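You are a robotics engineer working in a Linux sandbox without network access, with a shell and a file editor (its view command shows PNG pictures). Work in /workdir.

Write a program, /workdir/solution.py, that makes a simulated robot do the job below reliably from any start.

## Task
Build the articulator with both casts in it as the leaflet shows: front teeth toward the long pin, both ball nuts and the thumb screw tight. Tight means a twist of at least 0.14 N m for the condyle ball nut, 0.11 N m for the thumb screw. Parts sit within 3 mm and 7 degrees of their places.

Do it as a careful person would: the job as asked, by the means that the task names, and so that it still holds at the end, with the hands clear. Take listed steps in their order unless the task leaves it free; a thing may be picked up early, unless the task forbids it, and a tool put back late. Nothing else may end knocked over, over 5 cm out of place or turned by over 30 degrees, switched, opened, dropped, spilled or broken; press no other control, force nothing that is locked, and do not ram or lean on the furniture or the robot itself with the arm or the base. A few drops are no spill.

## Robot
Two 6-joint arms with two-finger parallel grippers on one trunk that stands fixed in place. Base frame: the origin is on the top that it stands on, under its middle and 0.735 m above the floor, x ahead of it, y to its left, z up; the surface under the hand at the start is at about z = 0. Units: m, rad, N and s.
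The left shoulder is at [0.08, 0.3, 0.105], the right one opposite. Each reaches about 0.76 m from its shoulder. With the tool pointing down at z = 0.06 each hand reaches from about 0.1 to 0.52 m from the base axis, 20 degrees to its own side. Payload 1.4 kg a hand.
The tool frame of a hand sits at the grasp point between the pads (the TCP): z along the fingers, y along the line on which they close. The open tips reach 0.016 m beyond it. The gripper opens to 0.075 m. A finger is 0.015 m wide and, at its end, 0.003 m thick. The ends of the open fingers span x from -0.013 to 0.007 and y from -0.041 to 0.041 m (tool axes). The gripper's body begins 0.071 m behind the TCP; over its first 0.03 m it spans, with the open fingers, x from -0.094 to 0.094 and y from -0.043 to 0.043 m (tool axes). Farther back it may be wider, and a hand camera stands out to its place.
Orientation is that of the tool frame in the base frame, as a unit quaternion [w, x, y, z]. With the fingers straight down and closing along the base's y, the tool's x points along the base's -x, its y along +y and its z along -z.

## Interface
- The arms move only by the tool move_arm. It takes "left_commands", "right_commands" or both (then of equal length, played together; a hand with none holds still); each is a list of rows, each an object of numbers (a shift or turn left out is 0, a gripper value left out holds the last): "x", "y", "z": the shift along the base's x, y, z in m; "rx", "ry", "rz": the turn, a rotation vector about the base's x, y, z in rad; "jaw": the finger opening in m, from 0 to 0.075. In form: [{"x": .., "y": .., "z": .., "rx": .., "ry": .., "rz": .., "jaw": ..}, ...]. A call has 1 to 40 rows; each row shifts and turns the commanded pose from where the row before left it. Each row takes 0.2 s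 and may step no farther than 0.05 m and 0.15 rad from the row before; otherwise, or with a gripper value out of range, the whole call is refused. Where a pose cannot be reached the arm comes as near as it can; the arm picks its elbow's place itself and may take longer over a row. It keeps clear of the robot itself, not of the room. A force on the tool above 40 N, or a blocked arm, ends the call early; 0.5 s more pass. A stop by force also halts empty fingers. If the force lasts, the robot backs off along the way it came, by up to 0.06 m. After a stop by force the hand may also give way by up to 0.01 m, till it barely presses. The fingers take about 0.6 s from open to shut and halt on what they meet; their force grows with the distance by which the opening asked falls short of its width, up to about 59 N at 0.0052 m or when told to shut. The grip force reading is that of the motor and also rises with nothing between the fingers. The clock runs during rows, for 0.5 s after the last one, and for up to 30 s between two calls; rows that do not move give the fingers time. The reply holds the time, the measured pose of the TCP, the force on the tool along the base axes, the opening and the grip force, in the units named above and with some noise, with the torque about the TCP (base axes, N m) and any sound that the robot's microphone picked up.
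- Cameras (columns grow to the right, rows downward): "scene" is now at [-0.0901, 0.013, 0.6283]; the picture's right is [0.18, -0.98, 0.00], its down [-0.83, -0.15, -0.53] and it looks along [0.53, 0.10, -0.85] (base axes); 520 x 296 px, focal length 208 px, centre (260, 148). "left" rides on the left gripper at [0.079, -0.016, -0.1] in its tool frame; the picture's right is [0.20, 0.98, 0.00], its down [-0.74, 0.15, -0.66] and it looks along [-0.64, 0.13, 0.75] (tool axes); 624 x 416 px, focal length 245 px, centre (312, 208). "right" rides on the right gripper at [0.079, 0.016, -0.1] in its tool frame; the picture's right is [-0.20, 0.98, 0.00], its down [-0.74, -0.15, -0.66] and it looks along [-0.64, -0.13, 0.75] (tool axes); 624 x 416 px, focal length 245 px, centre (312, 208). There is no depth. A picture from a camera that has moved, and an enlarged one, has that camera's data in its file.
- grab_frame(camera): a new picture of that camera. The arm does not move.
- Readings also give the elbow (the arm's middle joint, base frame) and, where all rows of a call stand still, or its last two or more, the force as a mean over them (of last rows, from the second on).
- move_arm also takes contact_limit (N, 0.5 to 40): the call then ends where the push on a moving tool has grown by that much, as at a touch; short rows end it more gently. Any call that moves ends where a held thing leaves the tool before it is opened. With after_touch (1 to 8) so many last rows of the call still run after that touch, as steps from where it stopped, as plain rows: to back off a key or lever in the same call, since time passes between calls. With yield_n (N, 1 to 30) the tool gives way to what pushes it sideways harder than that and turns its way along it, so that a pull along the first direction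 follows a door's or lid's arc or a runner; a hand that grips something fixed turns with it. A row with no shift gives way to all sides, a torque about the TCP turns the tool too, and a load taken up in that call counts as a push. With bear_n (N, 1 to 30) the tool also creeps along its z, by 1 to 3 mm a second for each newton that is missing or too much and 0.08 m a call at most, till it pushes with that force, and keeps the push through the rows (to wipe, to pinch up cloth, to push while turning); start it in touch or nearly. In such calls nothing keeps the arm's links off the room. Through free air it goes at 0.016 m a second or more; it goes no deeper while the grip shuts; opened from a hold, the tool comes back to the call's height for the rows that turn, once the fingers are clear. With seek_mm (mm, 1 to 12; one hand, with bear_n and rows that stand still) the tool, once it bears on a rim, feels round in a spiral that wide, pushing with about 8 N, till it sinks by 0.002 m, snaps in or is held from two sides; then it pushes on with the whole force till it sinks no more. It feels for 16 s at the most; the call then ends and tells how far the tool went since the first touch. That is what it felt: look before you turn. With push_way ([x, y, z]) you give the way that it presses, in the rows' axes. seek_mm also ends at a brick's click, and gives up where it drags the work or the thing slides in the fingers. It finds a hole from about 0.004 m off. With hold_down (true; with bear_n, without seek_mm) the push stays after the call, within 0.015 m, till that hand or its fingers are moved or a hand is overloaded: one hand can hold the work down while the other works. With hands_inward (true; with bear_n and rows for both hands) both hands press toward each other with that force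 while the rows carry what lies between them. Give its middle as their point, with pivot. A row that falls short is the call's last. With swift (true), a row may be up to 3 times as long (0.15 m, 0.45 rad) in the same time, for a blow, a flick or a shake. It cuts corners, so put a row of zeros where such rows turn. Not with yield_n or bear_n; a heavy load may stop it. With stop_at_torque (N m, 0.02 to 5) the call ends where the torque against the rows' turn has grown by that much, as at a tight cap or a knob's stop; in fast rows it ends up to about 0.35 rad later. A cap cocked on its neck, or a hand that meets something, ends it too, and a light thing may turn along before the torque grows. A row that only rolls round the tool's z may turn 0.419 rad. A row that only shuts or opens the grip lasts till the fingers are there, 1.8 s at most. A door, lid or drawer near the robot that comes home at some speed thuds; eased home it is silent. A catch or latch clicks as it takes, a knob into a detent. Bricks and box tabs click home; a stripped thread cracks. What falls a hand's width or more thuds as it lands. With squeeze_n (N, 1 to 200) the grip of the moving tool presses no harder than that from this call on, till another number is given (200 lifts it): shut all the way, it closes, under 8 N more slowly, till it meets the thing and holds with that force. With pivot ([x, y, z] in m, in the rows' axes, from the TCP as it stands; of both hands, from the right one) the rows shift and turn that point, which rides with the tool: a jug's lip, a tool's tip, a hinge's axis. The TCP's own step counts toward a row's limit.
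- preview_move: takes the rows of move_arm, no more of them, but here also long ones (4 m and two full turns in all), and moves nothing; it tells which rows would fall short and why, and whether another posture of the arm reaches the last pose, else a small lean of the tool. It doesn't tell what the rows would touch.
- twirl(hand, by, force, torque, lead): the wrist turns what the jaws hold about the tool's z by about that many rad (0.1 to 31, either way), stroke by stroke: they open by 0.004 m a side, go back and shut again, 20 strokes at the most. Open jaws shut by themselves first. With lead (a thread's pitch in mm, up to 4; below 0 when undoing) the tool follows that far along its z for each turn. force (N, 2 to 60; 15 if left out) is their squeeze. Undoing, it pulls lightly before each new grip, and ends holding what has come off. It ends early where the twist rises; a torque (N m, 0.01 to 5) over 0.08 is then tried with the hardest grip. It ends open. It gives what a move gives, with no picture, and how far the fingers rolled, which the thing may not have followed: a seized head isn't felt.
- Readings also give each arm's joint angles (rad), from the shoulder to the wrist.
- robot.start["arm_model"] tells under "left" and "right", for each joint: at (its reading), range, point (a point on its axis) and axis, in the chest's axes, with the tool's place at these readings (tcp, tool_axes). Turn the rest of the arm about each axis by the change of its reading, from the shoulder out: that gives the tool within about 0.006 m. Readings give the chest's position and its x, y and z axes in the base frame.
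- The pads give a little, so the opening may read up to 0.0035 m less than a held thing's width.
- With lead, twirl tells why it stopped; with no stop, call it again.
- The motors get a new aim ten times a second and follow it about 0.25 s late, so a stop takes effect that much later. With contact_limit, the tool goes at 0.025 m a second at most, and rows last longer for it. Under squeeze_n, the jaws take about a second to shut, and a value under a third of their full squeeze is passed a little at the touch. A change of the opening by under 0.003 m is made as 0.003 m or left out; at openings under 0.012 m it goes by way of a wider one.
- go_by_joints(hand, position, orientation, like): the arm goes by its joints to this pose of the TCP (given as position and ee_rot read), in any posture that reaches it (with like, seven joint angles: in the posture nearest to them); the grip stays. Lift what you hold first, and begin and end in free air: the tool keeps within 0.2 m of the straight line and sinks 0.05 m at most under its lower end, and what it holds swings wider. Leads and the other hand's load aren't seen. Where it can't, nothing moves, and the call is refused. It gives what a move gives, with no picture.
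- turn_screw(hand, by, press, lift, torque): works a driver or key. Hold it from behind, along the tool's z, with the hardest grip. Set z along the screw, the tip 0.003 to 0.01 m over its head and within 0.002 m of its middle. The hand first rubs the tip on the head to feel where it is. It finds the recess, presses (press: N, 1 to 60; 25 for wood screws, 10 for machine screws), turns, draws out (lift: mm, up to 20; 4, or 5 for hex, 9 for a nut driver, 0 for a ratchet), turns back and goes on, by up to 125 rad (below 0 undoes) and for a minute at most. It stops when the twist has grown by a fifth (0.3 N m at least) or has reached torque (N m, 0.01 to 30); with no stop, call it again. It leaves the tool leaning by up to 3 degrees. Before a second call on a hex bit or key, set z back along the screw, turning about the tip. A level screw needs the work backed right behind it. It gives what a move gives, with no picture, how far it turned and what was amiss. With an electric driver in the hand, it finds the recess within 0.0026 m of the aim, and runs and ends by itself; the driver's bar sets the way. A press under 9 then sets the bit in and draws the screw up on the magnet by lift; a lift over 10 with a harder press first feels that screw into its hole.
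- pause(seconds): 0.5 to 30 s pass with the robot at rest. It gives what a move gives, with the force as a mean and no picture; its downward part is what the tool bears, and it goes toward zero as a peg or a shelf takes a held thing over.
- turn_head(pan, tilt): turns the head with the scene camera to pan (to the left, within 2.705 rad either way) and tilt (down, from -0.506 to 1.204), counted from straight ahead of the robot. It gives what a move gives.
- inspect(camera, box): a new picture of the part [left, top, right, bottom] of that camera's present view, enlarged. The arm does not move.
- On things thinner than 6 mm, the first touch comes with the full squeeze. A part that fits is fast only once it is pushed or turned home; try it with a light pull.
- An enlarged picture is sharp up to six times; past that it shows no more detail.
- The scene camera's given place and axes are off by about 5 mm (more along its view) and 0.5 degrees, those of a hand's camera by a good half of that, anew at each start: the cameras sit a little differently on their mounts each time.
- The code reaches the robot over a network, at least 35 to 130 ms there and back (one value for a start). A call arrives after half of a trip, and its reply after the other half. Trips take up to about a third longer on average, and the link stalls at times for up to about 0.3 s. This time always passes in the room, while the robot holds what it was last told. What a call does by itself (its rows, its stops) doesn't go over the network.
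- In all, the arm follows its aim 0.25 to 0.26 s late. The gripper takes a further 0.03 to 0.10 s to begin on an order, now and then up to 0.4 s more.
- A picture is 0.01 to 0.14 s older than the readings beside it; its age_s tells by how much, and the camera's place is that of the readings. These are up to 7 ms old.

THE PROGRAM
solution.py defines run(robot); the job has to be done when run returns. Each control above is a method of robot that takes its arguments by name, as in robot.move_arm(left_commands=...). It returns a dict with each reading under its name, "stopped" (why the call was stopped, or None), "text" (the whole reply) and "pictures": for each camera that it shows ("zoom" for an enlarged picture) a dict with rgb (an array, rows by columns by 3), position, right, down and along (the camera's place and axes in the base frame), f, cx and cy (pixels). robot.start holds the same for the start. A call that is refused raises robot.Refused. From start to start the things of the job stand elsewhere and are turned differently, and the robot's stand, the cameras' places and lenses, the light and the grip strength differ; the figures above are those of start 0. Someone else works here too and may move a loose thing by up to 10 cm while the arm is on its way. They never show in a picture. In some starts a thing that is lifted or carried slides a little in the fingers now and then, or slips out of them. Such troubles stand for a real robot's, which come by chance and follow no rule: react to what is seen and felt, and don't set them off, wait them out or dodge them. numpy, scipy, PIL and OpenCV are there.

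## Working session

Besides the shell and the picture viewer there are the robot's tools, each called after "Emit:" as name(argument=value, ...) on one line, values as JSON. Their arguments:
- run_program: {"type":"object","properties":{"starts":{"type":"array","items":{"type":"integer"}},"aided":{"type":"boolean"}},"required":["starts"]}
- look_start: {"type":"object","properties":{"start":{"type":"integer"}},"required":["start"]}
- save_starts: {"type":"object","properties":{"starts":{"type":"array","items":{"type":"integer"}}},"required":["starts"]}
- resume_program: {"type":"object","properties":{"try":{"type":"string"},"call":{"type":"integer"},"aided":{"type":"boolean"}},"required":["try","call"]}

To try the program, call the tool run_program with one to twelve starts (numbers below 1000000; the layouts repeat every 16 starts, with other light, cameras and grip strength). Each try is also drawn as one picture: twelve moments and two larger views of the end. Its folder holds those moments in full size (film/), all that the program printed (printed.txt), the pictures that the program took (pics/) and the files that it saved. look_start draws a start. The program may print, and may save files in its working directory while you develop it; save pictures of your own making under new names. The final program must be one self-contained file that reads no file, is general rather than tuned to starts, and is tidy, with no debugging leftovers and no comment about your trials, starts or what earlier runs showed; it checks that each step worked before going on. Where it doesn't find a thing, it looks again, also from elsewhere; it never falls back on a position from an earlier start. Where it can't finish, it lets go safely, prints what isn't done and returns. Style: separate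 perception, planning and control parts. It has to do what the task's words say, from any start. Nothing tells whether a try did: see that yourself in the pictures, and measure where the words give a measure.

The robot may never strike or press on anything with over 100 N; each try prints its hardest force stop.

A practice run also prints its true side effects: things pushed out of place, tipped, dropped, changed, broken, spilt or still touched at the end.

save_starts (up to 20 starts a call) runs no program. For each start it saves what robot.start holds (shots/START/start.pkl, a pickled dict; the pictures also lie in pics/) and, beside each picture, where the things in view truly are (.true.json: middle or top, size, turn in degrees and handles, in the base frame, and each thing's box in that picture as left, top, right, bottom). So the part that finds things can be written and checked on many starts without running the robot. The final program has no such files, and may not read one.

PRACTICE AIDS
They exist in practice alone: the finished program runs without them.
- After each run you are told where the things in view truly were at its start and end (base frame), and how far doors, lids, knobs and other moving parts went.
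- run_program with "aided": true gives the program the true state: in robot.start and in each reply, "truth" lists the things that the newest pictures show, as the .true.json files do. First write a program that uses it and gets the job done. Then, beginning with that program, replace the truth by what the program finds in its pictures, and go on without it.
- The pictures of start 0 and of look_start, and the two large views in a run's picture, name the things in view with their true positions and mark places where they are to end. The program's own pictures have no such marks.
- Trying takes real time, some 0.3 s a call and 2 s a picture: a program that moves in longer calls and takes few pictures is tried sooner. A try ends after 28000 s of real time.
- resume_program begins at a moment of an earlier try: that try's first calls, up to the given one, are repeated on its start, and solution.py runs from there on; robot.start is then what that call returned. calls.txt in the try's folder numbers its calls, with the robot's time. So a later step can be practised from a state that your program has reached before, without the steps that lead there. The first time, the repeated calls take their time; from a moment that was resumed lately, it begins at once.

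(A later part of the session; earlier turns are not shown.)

```bash
mkdir -p /workdir/dev; cd /workdir/dev; cat > kin0.py <<'EOF'
import numpy as np, pickle
from scipy.spatial.transform import Rotation as Rot
def rot(v): return Rot.from_rotvec(v).as_matrix()
s=pickle.load(open('/workdir/shots/0/start.pkl','rb'))
for side in ('left','right'):
    m=s['arm_model'][side]
    # bring to zero configuration
    P=np.array(m['point'])+s['chest position'];A=np.array(m['axis']);at=np.array(m['at'])
    tcp=np.array(m['tcp'])+s['chest position'];R=np.array(m['tool_axes']).T
    goal=np.array([0,0,0,np.pi/2,np.pi/2,np.pi/2,0])
    for j in range(7):
        if j==2: continue
        Q=rot(A[j]/np.linalg.norm(A[j])*(goal[j]-at[j]))
        for k in range(j+1,7):
            P[k]=P[j]+Q@(P[k]-P[j]);A[k]=Q@A[k]
        tcp=P[j]+Q@(tcp-P[j]);R=Q@R
    np.set_printoptions(precision=4,suppress=True)
    print(side);print(np.c_[P,A]);print(tcp);print(R)
for i in (3,4):
    s=pickle.load(open(f'/workdir/shots/{i}/start.pkl','rb'));print(s['text'])
EOF
python3 kin0.py
```

```text
left
[[ 0.0602  0.3001  0.0638  0.      0.     -1.    ]
 [ 0.0802  0.3     0.1047 -0.0001  1.      0.    ]
 [ 0.0802  0.3     0.1047  0.      0.      0.    ]
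 [ 0.0802  0.3     0.3688 -0.0001  1.      0.    ]
 [ 0.3252  0.3001  0.4287 -0.0001  1.      0.    ]
 [ 0.3647  0.3001  0.3547  1.      0.0001 -0.0001]
 [ 0.3252  0.3001  0.3194  0.0001 -0.0001  1.    ]]
[0.2812 0.3001 0.1884]
[[-1.     -0.0001 -0.0001]
 [-0.0001  1.      0.0001]
 [ 0.0001  0.0001 -1.    ]]
right
[[ 0.0602 -0.2999  0.0638  0.      0.      1.    ]
 [ 0.0802 -0.2998  0.1047  0.0001  1.      0.    ]
 [ 0.0802 -0.2998  0.1047  0.      0.      0.    ]
 [ 0.0802 -0.2999  0.3687  0.0001  1.      0.    ]
 [ 0.3252 -0.2999  0.4288  0.0001  1.      0.    ]
 [ 0.3647 -0.2999  0.3547 -1.      0.0001 -0.0001]
 [ 0.3252 -0.2999  0.3194  0.0001 -0.     -1.    ]]
[ 0.2812 -0.3     0.1884]
[[-1.      0.0002  0.0001]
 [ 0.0002  1.     -0.    ]
 [-0.0001  0.     -1.    ]]
clock: 0.0
left_position: [0.189, 0.6272, 0.1167]
left_ee_rot: [0.0, -0.002, 1.0, 0.005]
left_ft_force: [0.5, 0.1, 0.6]
left_ft_torque: [0.01, -0.02, 0.0]
left_grip_width: 0.0749
left_grip_force: 0.1
left_joint angles: [-1.082, 0.372, 0.0, 1.415, 1.346, 1.576, -1.079]
left_elbow: [0.114, 0.4019, 0.3508]
right_position: [0.3966, -0.2961, 0.1222]
right_ee_rot: [-0.013, 0.0, 1.0, 0.003]
right_ft_force: [-0.4, 0.1, 0.7]
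right_ft_torque: [0.0, 0.03, 0.02]
right_grip_width: 0.0749
right_grip_force: 0.0
right_joint angles: [0.007, 0.452, 0.0, 1.286, 1.429, 1.566, 0.007]
right_elbow: [0.195, -0.2991, 0.343]
chest position: [-0.0002, 0.0001, 0.1051]
chest axes: [[1.0, 0.0, 0.0], [0.0, 1.0, 0.0], [0.0, 0.0, 1.0]]
head pan, tilt: [0.211, 1.044]
clock: 0.0
left_position: [0.158, 0.5383, 0.1207]
left_ee_rot: [-0.007, -0.003, 1.0, -0.001]
left_ft_force: [-0.6, 0.9, -0.1]
left_ft_torque: [-0.01, 0.0, -0.02]
left_grip_width: 0.075
left_grip_force: 0.0
left_joint angles: [-1.028, 0.028, 0.0, 1.817, 1.304, 1.581, -1.023]
left_elbow: [0.0738, 0.3229, 0.369]
right_position: [0.3968, -0.2961, 0.1213]
right_ee_rot: [-0.013, 0.002, 1.0, 0.002]
right_ft_force: [-0.2, 0.4, -0.6]
right_ft_torque: [-0.04, 0.0, 0.0]
right_grip_width: 0.075
right_grip_force: 0.0
right_joint angles: [0.009, 0.452, 0.0, 1.286, 1.429, 1.567, 0.012]
right_elbow: [0.195, -0.299, 0.3417]
chest position: [0.0, 0.0001, 0.105]
chest axes: [[1.0, 0.0, 0.0], [0.0, 1.0, 0.0], [0.0, 0.0, 1.0]]
head pan, tilt: [0.129, 0.97]
```

```bash
cd /workdir/dev; cat > ws.py <<'EOF'
import numpy as np
# planar analysis: vertical/pitched tool, roll about the wrist axis
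def ik(r,z,pitch):
    # r: radius of the point on roll axis at tcp level; returns q1,q3,q4
    d=np.array([np.sin(pitch),-np.cos(pitch)])
    w=np.array([r-0.02,z-0.1047])-0.2403*d
    L1=0.264;L2=np.hypot(.245,.06);ph=np.arctan2(.06,.245)
    D=np.linalg.norm(w)
    if D>L1+L2: return None
    a=np.arccos((L1**2+D**2-L2**2)/(2*L1*D))
    q1=np.arctan2(w[0],w[1])-a
    e=L1*np.array([np.sin(q1),np.cos(q1)]);f=w-e
    s=np.arctan2(f[0],f[1])+ph
    return q1,s-q1,np.pi-pitch-s
for pitch in (0,5,10,15,20,30,45):
    row=[]
    for r in np.arange(0.25,0.62,0.025):
        best=None
        for z in np.arange(0,0.5,0.002):
            q=ik(r,z,np.radians(pitch))
            if q and abs(q[2])<1.536 and q[1]>0.035: best=z
        row.append('%4d'%(best*1000) if best else '   -')
    print('%2d'%pitch,' '.join(row))
print('  ',' '.join('%4d'%(r*1000) for r in np.arange(0.25,0.62,0.025)))
for s in range(16):
    import json
    T={}
    for c in ['scene','left','right']:
        for t in json.load(open(f'/workdir/shots/{s}/pics/000_{c}.true.json'))['things']: T[t['name']]=np.array(t['centre'][:2])
    d=T['upper arm']-T['cross bar'];a=np.arctan2(d[1],d[0])-np.arctan2(50-102,310+291)
    R=np.array([[np.cos(a),-np.sin(a)],[np.sin(a),np.cos(a)]]);b=T['upper arm']-R@[.310,.05]
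    out=[]
    for nm,p in dict(studL=(-.055,.07),studR=(.055,.07),cen=(0,-.012),pin=(0,-.07)).items():
        w=b+R@p;out.append('%s L%d R%d'%(nm,1000*np.linalg.norm(w-[.06,.3]),1000*np.linalg.norm(w-[.06,-.3])))
    print(s,b.round(3),round(np.degrees(a),1),out)
EOF
python3 ws.py
```

```text
 0  178  178  176  172  166  156  142  126  106   78   38    -    -    -    -
 5  200  200  200  198  192  184  174  160  142  118   86   42    -    -    -
10  220  224  224  222  220  212  204  190  176  154  128   92   34    -    -
15  242  248  250  248  246  240  232  222  208  190  166  134   90   26    -
20  266  272  274  274  272  268  262  252  238  222  200  172  134   86   14
30  316  322  326  328  326  324  318  310  298  284  264  240  210  174  130
45  396  404  408  408  408  404  398  390  378  364  346  326  304  278  248
    250  275  300  325  350  375  400  425  450  475  500  525  550  575  600
0 [0.361 0.075] -96.1 ['studL L416 R565', 'studR L464 R480', 'cen L366 R474', 'pin L318 R446']
1 [0.362 0.088] -95.2 ['studL L410 R576', 'studR L457 R491', 'cen L358 R485', 'pin L310 R458']
2 [0.366 0.045] -100.9 ['studL L441 R545', 'studR L486 R458', 'cen L388 R455', 'pin L339 R429']
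3 [0.314 0.15 ] -81.8 ['studL L327 R603', 'studR L384 R523', 'cen L286 R509', 'pin L244 R477']
4 [0.317 0.193] -78.0 ['studL L316 R642', 'studR L367 R564', 'cen L268 R548', 'pin L224 R513']
5 [0.331 0.125] -89.5 ['studL L361 R588', 'studR L411 R503', 'cen L313 R497', 'pin L267 R469']
6 [0.335 0.133] -82.1 ['studL L352 R600', 'studR L410 R523', 'cen L312 R505', 'pin L270 R470']
7 [0.364 0.02 ] -100.4 ['studL L451 R526', 'studR L501 R442', 'cen L403 R434', 'pin L356 R407']
8 [0.337 0.109] -91.3 ['studL L374 R579', 'studR L425 R493', 'cen L326 R487', 'pin L280 R460']
9 [0.338 0.073] -100.8 ['studL L402 R546', 'studR L446 R454', 'cen L348 R459', 'pin L299 R438']
10 [0.307 0.172] -78.8 ['studL L310 R619', 'studR L366 R541', 'cen L268 R525', 'pin L227 R491']
11 [0.333 0.155] -83.6 ['studL L346 R616', 'studR L398 R536', 'cen L299 R522', 'pin L254 R490']
12 [0.351 0.132] -85.3 ['studL L372 R607', 'studR L424 R529', 'cen L326 R513', 'pin L281 R480']
13 [0.345 0.13 ] -84.8 ['studL L366 R603', 'studR L420 R524', 'cen L322 R508', 'pin L278 R475']
14 [0.34  0.162] -83.1 ['studL L350 R626', 'studR L400 R547', 'cen L302 R532', 'pin L256 R499']
15 [0.35  0.047] -102.7 ['studL L427 R534', 'studR L472 R443', 'cen L373 R446', 'pin L324 R424']
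```

```bash
cd /workdir/dev; cat > x_core.py <<'EOF'
import math, time, numpy as np, cv2
from scipy.spatial.transform import Rotation
def rot(v): return cv2.Rodrigues(np.asarray(v,float))[0]
def rotvec(R): return Rotation.from_matrix(R).as_rotvec()
def pose(R=None,p=None):
    T=np.eye(4)
    if R is not None: T[:3,:3]=R
    if p is not None: T[:3,3]=p
    return T
def inv(T): return pose(T[:3,:3].T,-T[:3,:3].T@T[:3,3])
def apply(T,P): return np.asarray(P)@T[:3,:3].T+T[:3,3]
def rz(a): return rot([0,0,a])
def ry(a): return rot([0,a,0])
def rx(a): return rot([a,0,0])
DOWN=np.diag([-1.,1,-1])
def tool_rot(yaw,tilt,side=0.): return rz(yaw)@ry(-tilt)@rx(side)@DOWN
LO=np.array([-2.5,-1.53,0.035,-1.536,-1.53,-2.059]);HI=np.array([2.5,2.05,3.05,1.536,1.53,2.059])
L1=0.264;L2=math.hypot(.245,.06);PH=math.atan2(.06,.245)
def fk(q,by):
    R=rz(q[0]);p=np.array([.06,by,.105])+R@[.02,0,0]
    R=R@ry(q[1]);p=p+R@[0,0,L1]
    R=R@ry(q[2]-np.pi/2);p=p+R@[.245,0,.06]
    R=R@ry(q[3]-np.pi/2);p=p+R@[0,0,-.074]
    R=R@rx(q[4])@rz(q[5]);p=p+R@[-.044,0,-.1663]
    return pose(R@DOWN,p)
def ik(T,by):
    R=T[:3,:3]@DOWN;W=T[:3,3]-R@[-.044,0,-.1663]-[.06,by,.105]
    q0=math.atan2(W[1],W[0]);M=rz(-q0)@R
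    q4=-math.asin(np.clip(M[1,2],-1,1));b=math.atan2(M[0,2],M[2,2]);q5=math.atan2(M[1,0],M[1,1])
    w=np.array([math.hypot(W[0],W[1])-.02+.074*math.sin(b),W[2]+.074*math.cos(b)])
    D=np.linalg.norm(w)
    if D>L1+L2-1e-4 or D<0.05: return None
    q1=math.atan2(w[0],w[1])-math.acos((L1**2+D**2-L2**2)/(2*L1*D))
    f=w-L1*np.array([math.sin(q1),math.cos(q1)]);s=math.atan2(f[0],f[1])+PH
    return np.array([q0,q1,s-q1,b+np.pi-s,q4,q5])
def margin(q): return -9 if q is None else min((q-LO).min(),(HI-q).min())
class Arm:
    def __init__(s,robot,side):
        s.robot=robot;s.side=side;s.by=.3 if side=='left' else -.3;s.take(robot.start)
        p=robot.start['pictures'][side]
        s.mount=inv(s.T)@pose(np.c_[p['right'],p['down'],p['along']],p['position'])
    def take(s,r):
        w,x,y,z=r[s.side+'_ee_rot'];s.T=pose(Rotation.from_quat([x,y,z,w]).as_matrix(),r[s.side+'_position']);s.r=r
        s.F=np.array(r[s.side+'_ft_force']);s.width=r[s.side+'_grip_width'];return r
    def rows(s,rows,**k):
        r=None
        for i in range(0,len(rows),40):
            r=s.take(s.robot.move_arm(**{s.side+'_commands':rows[i:i+40]},**k))
            if r['stopped']: print('stopped',r['stopped']);break
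        return r
    def path(s,Ts,**k):
        rows=[];A=s.T
        for B in Ts:
            d=B[:3,3]-A[:3,3];w=rotvec(B[:3,:3]@A[:3,:3].T);A=B
            rows.append(dict(zip(('x','y','z','rx','ry','rz'),map(float,np.r_[d,w]))))
        return s.rows(rows,**k)
    def line(s,T,step=.03,turn=.12,**k):
        d=T[:3,3]-s.T[:3,3];w=rotvec(T[:3,:3]@s.T[:3,:3].T)
        n=max(1,math.ceil(max(np.linalg.norm(d)/step,np.linalg.norm(w)/turn)))
        return s.path([pose(rot(w*i/n)@s.T[:3,:3],s.T[:3,3]+d*i/n) for i in range(1,n+1)],**k)
    def joints(s,T):
        a=ik(s.T,s.by);b=ik(T,s.by)
        assert margin(b)>0,(b,T)
        for n in range(1,80):
            Ts=[fk(a+(b-a)*i/n,s.by) for i in range(n+1)]
            if all(np.linalg.norm(A[:3,3]-B[:3,3])<.04 and np.linalg.norm(rotvec(A[:3,:3].T@B[:3,:3]))<.14 for A,B in zip(Ts,Ts[1:])): break
        return s.path(Ts[1:])
def cam_of(p): return pose(np.c_[p['right'],p['down'],p['along']],p['position'])
def project(p,P,C=None):
    Q=apply(inv(cam_of(p) if C is None else C),P);return Q[...,:2]/Q[...,2:]*p['f']+[p['cx'],p['cy']]
if __name__=='__main__':
    import pickle
    for i in (0,3):
      st=pickle.load(open(f'/workdir/shots/{i}/start.pkl','rb'))
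      class R: start=st
      for side in('left','right'):
        a=Arm(R,side);q=ik(a.T,a.by);print(q.round(3),st[side+'_joint angles'],np.abs(fk(q,a.by)-a.T).max());print(a.mount.round(4))
EOF
python3 x_core.py
cat > /workdir/solution.py <<'EOF'
import sys; sys.path.insert(0,'/workdir/dev')
from x_core import *
import pickle
def run(robot):
    t0=time.time()
    things={}
    for t in robot.start['truth']: things.setdefault(t['name'],[]).append(np.array(t['centre']))
    print(things.keys())
    L,R=Arm(robot,'left'),Arm(robot,'right');log=[]
    def view(a,target,yaw,tilt,dist,names,zoom=3.,lead=0.25):
        Rt=tool_rot(np.radians(yaw),np.radians(tilt))
        Rc=Rt@a.mount[:3,:3];ray=Rc@np.array([0,-lead,1]);ray/=np.linalg.norm(ray)
        C=pose(Rc,target-ray*dist);T=C@inv(a.mount)
        q=ik(T,a.by)
        if margin(q)<0 or T[2,3]<0.085: print('skip',names,yaw,tilt,T[:3,3],q);return
        if a.T[2,3]<0.15:
            U=a.T.copy();U[2,3]=0.15
            if margin(ik(U,a.by))>0: a.line(U)
        U=T.copy();U[2,3]=max(U[2,3],.15)
        if margin(ik(U,a.by))>0: a.joints(U);a.line(T)
        else: a.joints(T)
        robot.pause(seconds=0.5)
        p=robot.grab_frame(camera=a.side)['pictures'][a.side];e=dict(side=a.side,full=p,zoom=[],names=names,T=a.T)
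        for n in names:
            P=n if not isinstance(n,str) else np.mean(things[n],0)
            u=project(p,P);w,h=312/zoom,208/zoom
            u=np.clip(u,[w,h],[624-w,416-h])
            e['zoom'].append(robot.inspect(camera=a.side,box=[int(u[0]-w),int(u[1]-h),int(u[0]+w),int(u[1]+h)])['pictures']['zoom'])
        log.append(e);print('view',len(log)-1,names,yaw,tilt,a.T[:3,3],round(time.time()-t0))
    c=lambda n:np.mean(things[n],0)
    for yaw,tilt in((0,5),(-70,20),(70,20)):
        view(L,c('pillar'),yaw,tilt,.19,['pillar','lower mounting plate'])
        view(L,c('condyle ball nut'),yaw,tilt,.2,['condyle ball nut','cross bar'])
        view(L,(c('lower cast')+c('upper cast'))/2,yaw,tilt,.21,['lower cast','upper cast','wax bite'])
    b=c('articulator base')
    for yaw,tilt in((-20,15),(-80,25),(-40,35)):
        view(L,b,yaw,tilt,.24,[b+[.07,.05,.02],b+[.06,-.06,.02],b+[-.03,0,-.035],b+[.06,0,-.035]])
    L.joints(pose(tool_rot(0.6,0.3),[.25,.45,.2]))
    for yaw,tilt in((0,20),(70,20),(-60,20)):
        u=c('upper arm')
        view(R,u,yaw,tilt,.25,[u+[.06,0,0],u+[-.04,0,0],'upper mounting plate'])
        view(R,c('thumb screw')+[0,0,.02],yaw,tilt,.25,['thumb screw','incisal pin','incisal table'])
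    view(R,c('upper mounting plate'),50,20,.2,['upper mounting plate'],zoom=4.5)
    pickle.dump(log,open('log.pkl','wb'))
EOF
```

```text
[-0.007  0.439  1.321  1.415 -0.004  0.007] [0.007, 0.438, 0.0, 1.323, 1.414, 1.567, 0.007] 2.706168622523819e-16
[[ 0.2022 -0.737  -0.6449  0.0796]
 [ 0.9793  0.1515  0.134  -0.0165]
 [-0.0011 -0.6586  0.7525 -0.1003]
 [ 0.      0.      0.      1.    ]]
[ 0.007  0.45   1.29   1.428  0.004 -0.009] [0.007, 0.45, 0.0, 1.288, 1.429, 1.567, 0.009] 2.220446049250313e-16
[[-2.038e-01 -7.384e-01 -6.429e-01  7.970e-02]
 [ 9.790e-01 -1.539e-01 -1.336e-01  1.660e-02]
 [-3.000e-04 -6.565e-01  7.542e-01 -1.004e-01]
 [ 0.000e+00  0.000e+00  0.000e+00  1.000e+00]]
[ 1.083  0.372  1.415  1.346  0.005 -1.079] [-1.082, 0.372, 0.0, 1.415, 1.346, 1.576, -1.079] 4.440892098500626e-16
[[ 0.203  -0.7381 -0.6435  0.0796]
 [ 0.9793  0.1537  0.1325 -0.0168]
 [ 0.0012 -0.6569  0.7539 -0.1007]
 [ 0.      0.      0.      1.    ]]
[ 0.008  0.452  1.284  1.431  0.006 -0.007] [0.007, 0.452, 0.0, 1.286, 1.429, 1.566, 0.007] 2.220446049250313e-16
[[-0.2014 -0.7381 -0.644   0.0794]
 [ 0.9795 -0.1504 -0.1341  0.0164]
 [ 0.002  -0.6578  0.7531 -0.1002]
 [ 0.      0.      0.      1.    ]]
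```

Emit:
run_program(starts=[0,5], aided=true)

```text
start 0: the program ran to its end; ended at 91 s after 135 calls; force stops 0; side effects: none; picture: runs/005_start0/film.png
truly, at the start (base frame, m): pillar middle [0.317, 0.446, 0.038], turned -96.0 degrees; pillar middle [0.311, 0.391, 0.038], turned -96.0 degrees; cross bar middle [0.494, 0.353, 0.021], turned -96.0 degrees; incisal table middle [0.246, -0.17, 0.014], turned -96.0 degrees; lower mounting plate middle [0.305, 0.321, 0.015], turned -96.0 degrees; lower cast middle [0.383, 0.223, 0.025], turned -96.0 degrees; wax bite middle [0.473, 0.215, 0.014], turned -96.0 degrees; upper cast middle [0.288, 0.222, 0.029], turned -96.0 degrees; upper mounting plate middle [0.468, -0.087, 0.021], turned -96.0 degrees; upper arm middle [0.378, -0.239, 0.025], turned -96.0 degrees; incisal pin middle [0.236, -0.281, 0.064], turned -96.0 degrees; condyle ball nut middle [0.405, 0.422, 0.023], turned -96.0 degrees; condyle ball nut middle [0.4, 0.367, 0.023], turned -96.0 degrees; thumb screw middle [0.24, -0.23, 0.038], turned -96.0 degrees; articulator base middle [0.361, 0.074, 0.055], turned -96.0 degrees; articulator work board middle [0.366, 0.074, 0.019], turned -96.0 degrees
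truly, at the end (base frame, m): pillar middle [0.317, 0.446, 0.038], turned -96.0 degrees; pillar middle [0.311, 0.391, 0.038], turned -96.0 degrees; cross bar middle [0.494, 0.353, 0.021], turned -96.0 degrees; incisal table middle [0.246, -0.17, 0.014], turned -96.0 degrees; lower mounting plate middle [0.305, 0.321, 0.015], turned -96.0 degrees; lower cast middle [0.383, 0.223, 0.025], turned -96.0 degrees; wax bite middle [0.473, 0.215, 0.014], turned -96.0 degrees; upper cast middle [0.288, 0.222, 0.029], turned -96.0 degrees; upper mounting plate middle [0.468, -0.087, 0.021], turned -96.0 degrees; upper arm middle [0.378, -0.239, 0.025], turned -96.0 degrees; incisal pin middle [0.236, -0.281, 0.064], turned -96.0 degrees; condyle ball nut middle [0.405, 0.422, 0.023], turned -96.0 degrees; condyle ball nut middle [0.4, 0.367, 0.023], turned -96.0 degrees; thumb screw middle [0.24, -0.23, 0.038], turned -96.0 degrees; articulator base middle [0.361, 0.074, 0.055], turned -96.0 degrees; articulator work board middle [0.366, 0.074, 0.019], turned -96.0 degrees
dict_keys(['pillar', 'cross bar', 'incisal table', 'lower mounting plate', 'lower cast', 'wax bite', 'upper cast', 'upper mounting plate', 'upper arm', 'incisal pin', 'condyle ball nut', 'thumb screw', 'articulator base', 'articulator work board'])
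view 0 ['pillar', 'lower mounting plate'] 0 5 [0.3012 0.4182 0.1064] 5
view 1 ['condyle ball nut', 'cross bar'] 0 5 [0.3869 0.3915 0.1043] 12
view 2 ['lower cast', 'upper cast', 'wax bite'] 0 5 [0.3129 0.2199 0.1142] 19
view 3 ['pillar', 'lower mounting plate'] -70 20 [0.3032 0.4445 0.1048] 27
view 4 ['condyle ball nut', 'cross bar'] -70 20 [0.3937 0.4285 0.0946] 34
view 5 ['lower cast', 'upper cast', 'wax bite'] -70 20 [0.3158 0.2633 0.1024] 40
view 6 ['pillar', 'lower mounting plate'] 70 20 [0.3081 0.3924 0.1036] 51
view 7 ['condyle ball nut', 'cross bar'] 70 20 [0.3951 0.3606 0.0974] 57
view 8 ['lower cast', 'upper cast', 'wax bite'] 70 20 [0.3215 0.182  0.1049] 63
view 9 [array([0.431, 0.124, 0.075]), array([0.421, 0.014, 0.075]), array([0.331, 0.074, 0.02 ]), array([0.421, 0.074, 0.02 ])] -20 15 [0.3064 0.088  0.1574] 72
view 10 [array([0.431, 0.124, 0.075]), array([0.421, 0.014, 0.075]), array([0.331, 0.074, 0.02 ]), array([0.421, 0.074, 0.02 ])] -80 25 [0.3421 0.1452 0.146 ] 79
view 11 [array([0.431, 0.124, 0.075]), array([0.421, 0.014, 0.075]), array([0.331, 0.074, 0.02 ]), array([0.421, 0.074, 0.02 ])] -40 35 [0.2898 0.1264 0.1315] 86
view 12 [array([ 0.438, -0.239,  0.025]), array([ 0.338, -0.239,  0.025]), 'upper mounting plate'] 0 20 [ 0.3061 -0.2332  0.13  ] 94
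view 13 ['thumb screw', 'incisal pin', 'incisal table'] 0 20 [ 0.1667 -0.2239  0.1617] 101
view 14 [array([ 0.438, -0.239,  0.025]), array([ 0.338, -0.239,  0.025]), 'upper mounting plate'] 70 20 [ 0.3506 -0.3047  0.1306] 108
view 15 ['thumb screw', 'incisal pin', 'incisal table'] 70 20 [ 0.2089 -0.2942  0.1623] 114
view 16 [array([ 0.438, -0.239,  0.025]), array([ 0.338, -0.239,  0.025]), 'upper mounting plate'] -60 20 [ 0.3482 -0.1716  0.1318] 122
skip ['thumb screw', 'incisal pin', 'incisal table'] -60 20 [ 0.20984216 -0.16493869  0.16220663] [ 0.80752059 -0.21120613  1.84687754  1.60753467 -0.3345204  -1.87181341]
view 17 ['upper mounting plate'] 50 20 [ 0.4449 -0.1121  0.0891] 129

start 5: the program ran to its end; ended at 86 s after 127 calls; force stops 0; side effects: none; picture: runs/005_start5/film.png
truly, at the start (base frame, m): pillar middle [0.245, 0.488, 0.038], turned -89.0 degrees; pillar middle [0.246, 0.433, 0.038], turned -89.0 degrees; cross bar middle [0.431, 0.416, 0.021], turned -89.0 degrees; incisal table middle [0.246, -0.132, 0.014], turned -89.0 degrees; lower mounting plate middle [0.247, 0.363, 0.015], turned -89.0 degrees; lower cast middle [0.337, 0.275, 0.025], turned -89.0 degrees; wax bite middle [0.427, 0.277, 0.014], turned -89.0 degrees; upper cast middle [0.242, 0.263, 0.029], turned -89.0 degrees; upper mounting plate middle [0.457, -0.023, 0.021], turned -89.0 degrees; upper arm middle [0.384, -0.185, 0.025], turned -89.0 degrees; incisal pin middle [0.248, -0.243, 0.064], turned -89.0 degrees; condyle ball nut middle [0.335, 0.475, 0.023], turned -89.0 degrees; condyle ball nut middle [0.336, 0.42, 0.023], turned -89.0 degrees; thumb screw middle [0.247, -0.192, 0.038], turned -89.0 degrees; articulator work board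 middle [0.336, 0.125, 0.019], turned -89.0 degrees; articulator base middle [0.332, 0.125, 0.055], turned -89.0 degrees
truly, at the end (base frame, m): pillar middle [0.245, 0.488, 0.038], turned -89.0 degrees; pillar middle [0.246, 0.433, 0.038], turned -89.0 degrees; cross bar middle [0.431, 0.416, 0.021], turned -89.0 degrees; incisal table middle [0.246, -0.132, 0.014], turned -89.0 degrees; lower mounting plate middle [0.247, 0.363, 0.015], turned -89.0 degrees; lower cast middle [0.337, 0.275, 0.025], turned -89.0 degrees; wax bite middle [0.427, 0.277, 0.014], turned -89.0 degrees; upper cast middle [0.242, 0.263, 0.029], turned -89.0 degrees; upper mounting plate middle [0.457, -0.023, 0.021], turned -89.0 degrees; upper arm middle [0.384, -0.185, 0.025], turned -89.0 degrees; incisal pin middle [0.248, -0.243, 0.064], turned -89.0 degrees; condyle ball nut middle [0.335, 0.475, 0.023], turned -89.0 degrees; condyle ball nut middle [0.336, 0.42, 0.023], turned -89.0 degrees; thumb screw middle [0.247, -0.192, 0.038], turned -89.0 degrees; articulator base middle [0.332, 0.125, 0.055], turned -89.0 degrees; articulator work board middle [0.336, 0.125, 0.019], turned -89.0 degrees
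dict_keys(['pillar', 'cross bar', 'incisal table', 'lower mounting plate', 'lower cast', 'wax bite', 'upper cast', 'upper mounting plate', 'upper arm', 'incisal pin', 'condyle ball nut', 'thumb screw', 'articulator work board', 'articulator base'])
view 0 ['pillar', 'lower mounting plate'] 0 5 [0.2348 0.4601 0.1062] 6
view 1 ['condyle ball nut', 'cross bar'] 0 5 [0.3197 0.4452 0.1015] 12
view 2 ['lower cast', 'upper cast', 'wax bite'] 0 5 [0.2657 0.2661 0.1127] 20
skip ['pillar', 'lower mounting plate'] -70 20 [0.23467797 0.48694198 0.1005331 ] [ 0.87191366  0.02055676  1.88697762  1.41389776 -0.30084856 -2.12097883]
view 3 ['condyle ball nut', 'cross bar'] -70 20 [0.3209 0.4798 0.0947] 26
view 4 ['lower cast', 'upper cast', 'wax bite'] -70 20 [0.2711 0.3079 0.1036] 32
view 5 ['pillar', 'lower mounting plate'] 70 20 [0.2368 0.4344 0.1019] 42
view 6 ['condyle ball nut', 'cross bar'] 70 20 [0.3265 0.413  0.0944] 49
view 7 ['lower cast', 'upper cast', 'wax bite'] 70 20 [0.2771 0.2278 0.1037] 56
view 8 [array([0.402, 0.175, 0.075]), array([0.392, 0.065, 0.075]), array([0.302, 0.125, 0.02 ]), array([0.392, 0.125, 0.02 ])] -20 15 [0.2773 0.1384 0.1578] 64
view 9 [array([0.402, 0.175, 0.075]), array([0.392, 0.065, 0.075]), array([0.302, 0.125, 0.02 ]), array([0.392, 0.125, 0.02 ])] -80 25 [0.3126 0.1962 0.1457] 71
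view 10 [array([0.402, 0.175, 0.075]), array([0.392, 0.065, 0.075]), array([0.302, 0.125, 0.02 ]), array([0.392, 0.125, 0.02 ])] -40 35 [0.2612 0.1771 0.1321] 78
view 11 [array([ 0.444, -0.185,  0.025]), array([ 0.344, -0.185,  0.025]), 'upper mounting plate'] 0 20 [ 0.311  -0.179   0.1293] 85
view 12 ['thumb screw', 'incisal pin', 'incisal table'] 0 20 [ 0.1733 -0.1869  0.1627] 91
view 13 [array([ 0.444, -0.185,  0.025]), array([ 0.344, -0.185,  0.025]), 'upper mounting plate'] 70 20 [ 0.3552 -0.2513  0.1307] 98
view 14 ['thumb screw', 'incisal pin', 'incisal table'] 70 20 [ 0.2156 -0.2578  0.1621] 104
view 15 [array([ 0.444, -0.185,  0.025]), array([ 0.344, -0.185,  0.025]), 'upper mounting plate'] -60 20 [ 0.3544 -0.1183  0.1316] 112
skip ['thumb screw', 'incisal pin', 'incisal table'] -60 20 [ 0.21608525 -0.12650789  0.16197882] [ 0.90010725 -0.07897808  1.73686386  1.61679376 -0.32372648 -1.96909586]
view 16 ['upper mounting plate'] 50 20 [ 0.4344 -0.0501  0.0886] 121
```

```bash
cd /workdir; ls -la --time-style=full-iso runs/*/printed.txt; d=$(ls -d runs/* | tail -2|head -1); cut -c1-200 $d/printed.txt
```

```text
-rw-r--r-- 1 agent agent 2639 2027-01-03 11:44:47.567357434 +0000 runs/003_start0/printed.txt
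-rw-r--r-- 1 agent agent 7913 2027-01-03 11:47:09.773655905 +0000 runs/004_start0/printed.txt
-rw-r--r-- 1 agent agent 2239 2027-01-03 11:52:25.743379337 +0000 runs/005_start0/printed.txt
-rw-r--r-- 1 agent agent 2317 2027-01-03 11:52:17.859378960 +0000 runs/005_start5/printed.txt
dict_keys(['pillar', 'cross bar', 'incisal table', 'lower mounting plate', 'lower cast', 'wax bite', 'upper cast', 'upper mounting plate', 'upper arm', 'incisal pin', 'condyle ball nut', 'thumb screw'
view 0 ['pillar', 'lower mounting plate'] 0 5 [0.3012 0.4182 0.1064] 5
view 1 ['condyle ball nut', 'cross bar'] 0 5 [0.3869 0.3915 0.1043] 12
view 2 ['lower cast', 'upper cast', 'wax bite'] 0 5 [0.3129 0.2199 0.1142] 19
view 3 ['pillar', 'lower mounting plate'] -70 20 [0.3032 0.4445 0.1048] 27
view 4 ['condyle ball nut', 'cross bar'] -70 20 [0.3937 0.4285 0.0946] 34
view 5 ['lower cast', 'upper cast', 'wax bite'] -70 20 [0.3158 0.2633 0.1024] 40
view 6 ['pillar', 'lower mounting plate'] 70 20 [0.3081 0.3924 0.1036] 51
view 7 ['condyle ball nut', 'cross bar'] 70 20 [0.3951 0.3606 0.0974] 57
view 8 ['lower cast', 'upper cast', 'wax bite'] 70 20 [0.3215 0.182  0.1049] 63
view 9 [array([0.431, 0.124, 0.075]), array([0.421, 0.014, 0.075]), array([0.331, 0.074, 0.02 ]), array([0.421, 0.074, 0.02 ])] -20 15 [0.3064 0.088  0.1574] 72
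view 10 [array([0.431, 0.124, 0.075]), array([0.421, 0.014, 0.075]), array([0.331, 0.074, 0.02 ]), array([0.421, 0.074, 0.02 ])] -80 25 [0.3421 0.1452 0.146 ] 79
view 11 [array([0.431, 0.124, 0.075]), array([0.421, 0.014, 0.075]), array([0.331, 0.074, 0.02 ]), array([0.421, 0.074, 0.02 ])] -40 35 [0.2898 0.1264 0.1315] 86
view 12 [array([ 0.438, -0.239,  0.025]), array([ 0.338, -0.239,  0.025]), 'upper mounting plate'] 0 20 [ 0.3061 -0.2332  0.13  ] 94
view 13 ['thumb screw', 'incisal pin', 'incisal table'] 0 20 [ 0.1667 -0.2239  0.1617] 101
view 14 [array([ 0.438, -0.239,  0.025]), array([ 0.338, -0.239,  0.025]), 'upper mounting plate'] 70 20 [ 0.3506 -0.3047  0.1306] 108
view 15 ['thumb screw', 'incisal pin', 'incisal table'] 70 20 [ 0.2089 -0.2942  0.1623] 114
view 16 [array([ 0.438, -0.239,  0.025]), array([ 0.338, -0.239,  0.025]), 'upper mounting plate'] -60 20 [ 0.3482 -0.1716  0.1318] 122
skip ['thumb screw', 'incisal pin', 'incisal table'] -60 20 [ 0.20984216 -0.16493869  0.16220663] [ 0.80752059 -0.21120613  1.84687754  1.60753467 -0.3345204  -1.87181341]
view 17 ['upper mounting plate'] 50 20 [ 0.4449 -0.1121  0.0891] 129
```

```bash
cd /workdir; ls runs dev; cat > dev/sheet.py <<'EOF'
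import cv2,numpy as np
def sheet(ims,path,cols=3,scale=1.0,labels=None):
    h=max(i.shape[0] for i in ims);w=max(i.shape[1] for i in ims);out=[]
    for k,i in enumerate(ims):
        c=np.zeros((h,w,3),np.uint8);c[:i.shape[0],:i.shape[1]]=i
        if scale!=1: c=cv2.resize(c,None,fx=scale,fy=scale,interpolation=cv2.INTER_AREA if scale<1 else cv2.INTER_CUBIC)
        cv2.putText(c,str(k if labels is None else labels[k]),(4,16),0,.5,(255,255,0),1,cv2.LINE_AA);out.append(c)
    while len(out)%cols: out.append(np.zeros_like(out[0]))
    cv2.imwrite(path,np.vstack([np.hstack(out[k:k+cols]) for k in range(0,len(out),cols)])[...,::-1])
EOF
cd dev; python3 -c "
import pickle;from sheet import sheet
log=pickle.load(open('/workdir/runs/005_start0/log.pkl','rb'))
z=[(f'{i}.{j}',p['rgb']) for i,e in enumerate(log) for j,p in enumerate(e['zoom'])]
print(len(z))
sheet([a[1] for a in z[:9]],'/workdir/pics/a.png',labels=[a[0] for a in z[:9]])
sheet([a[1] for a in z[21:30]],'/workdir/pics/b.png',labels=[a[0] for a in z[21:30]])
sheet([a[1] for a in z[33:42]],'/workdir/pics/c.png',labels=[a[0] for a in z[33:42]])
"
```

```text
dev:
__pycache__
kin0.py
ws.py
x_core.py

runs:
002_start1
003_start0
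004_start0
005_start0
005_start5
49
```

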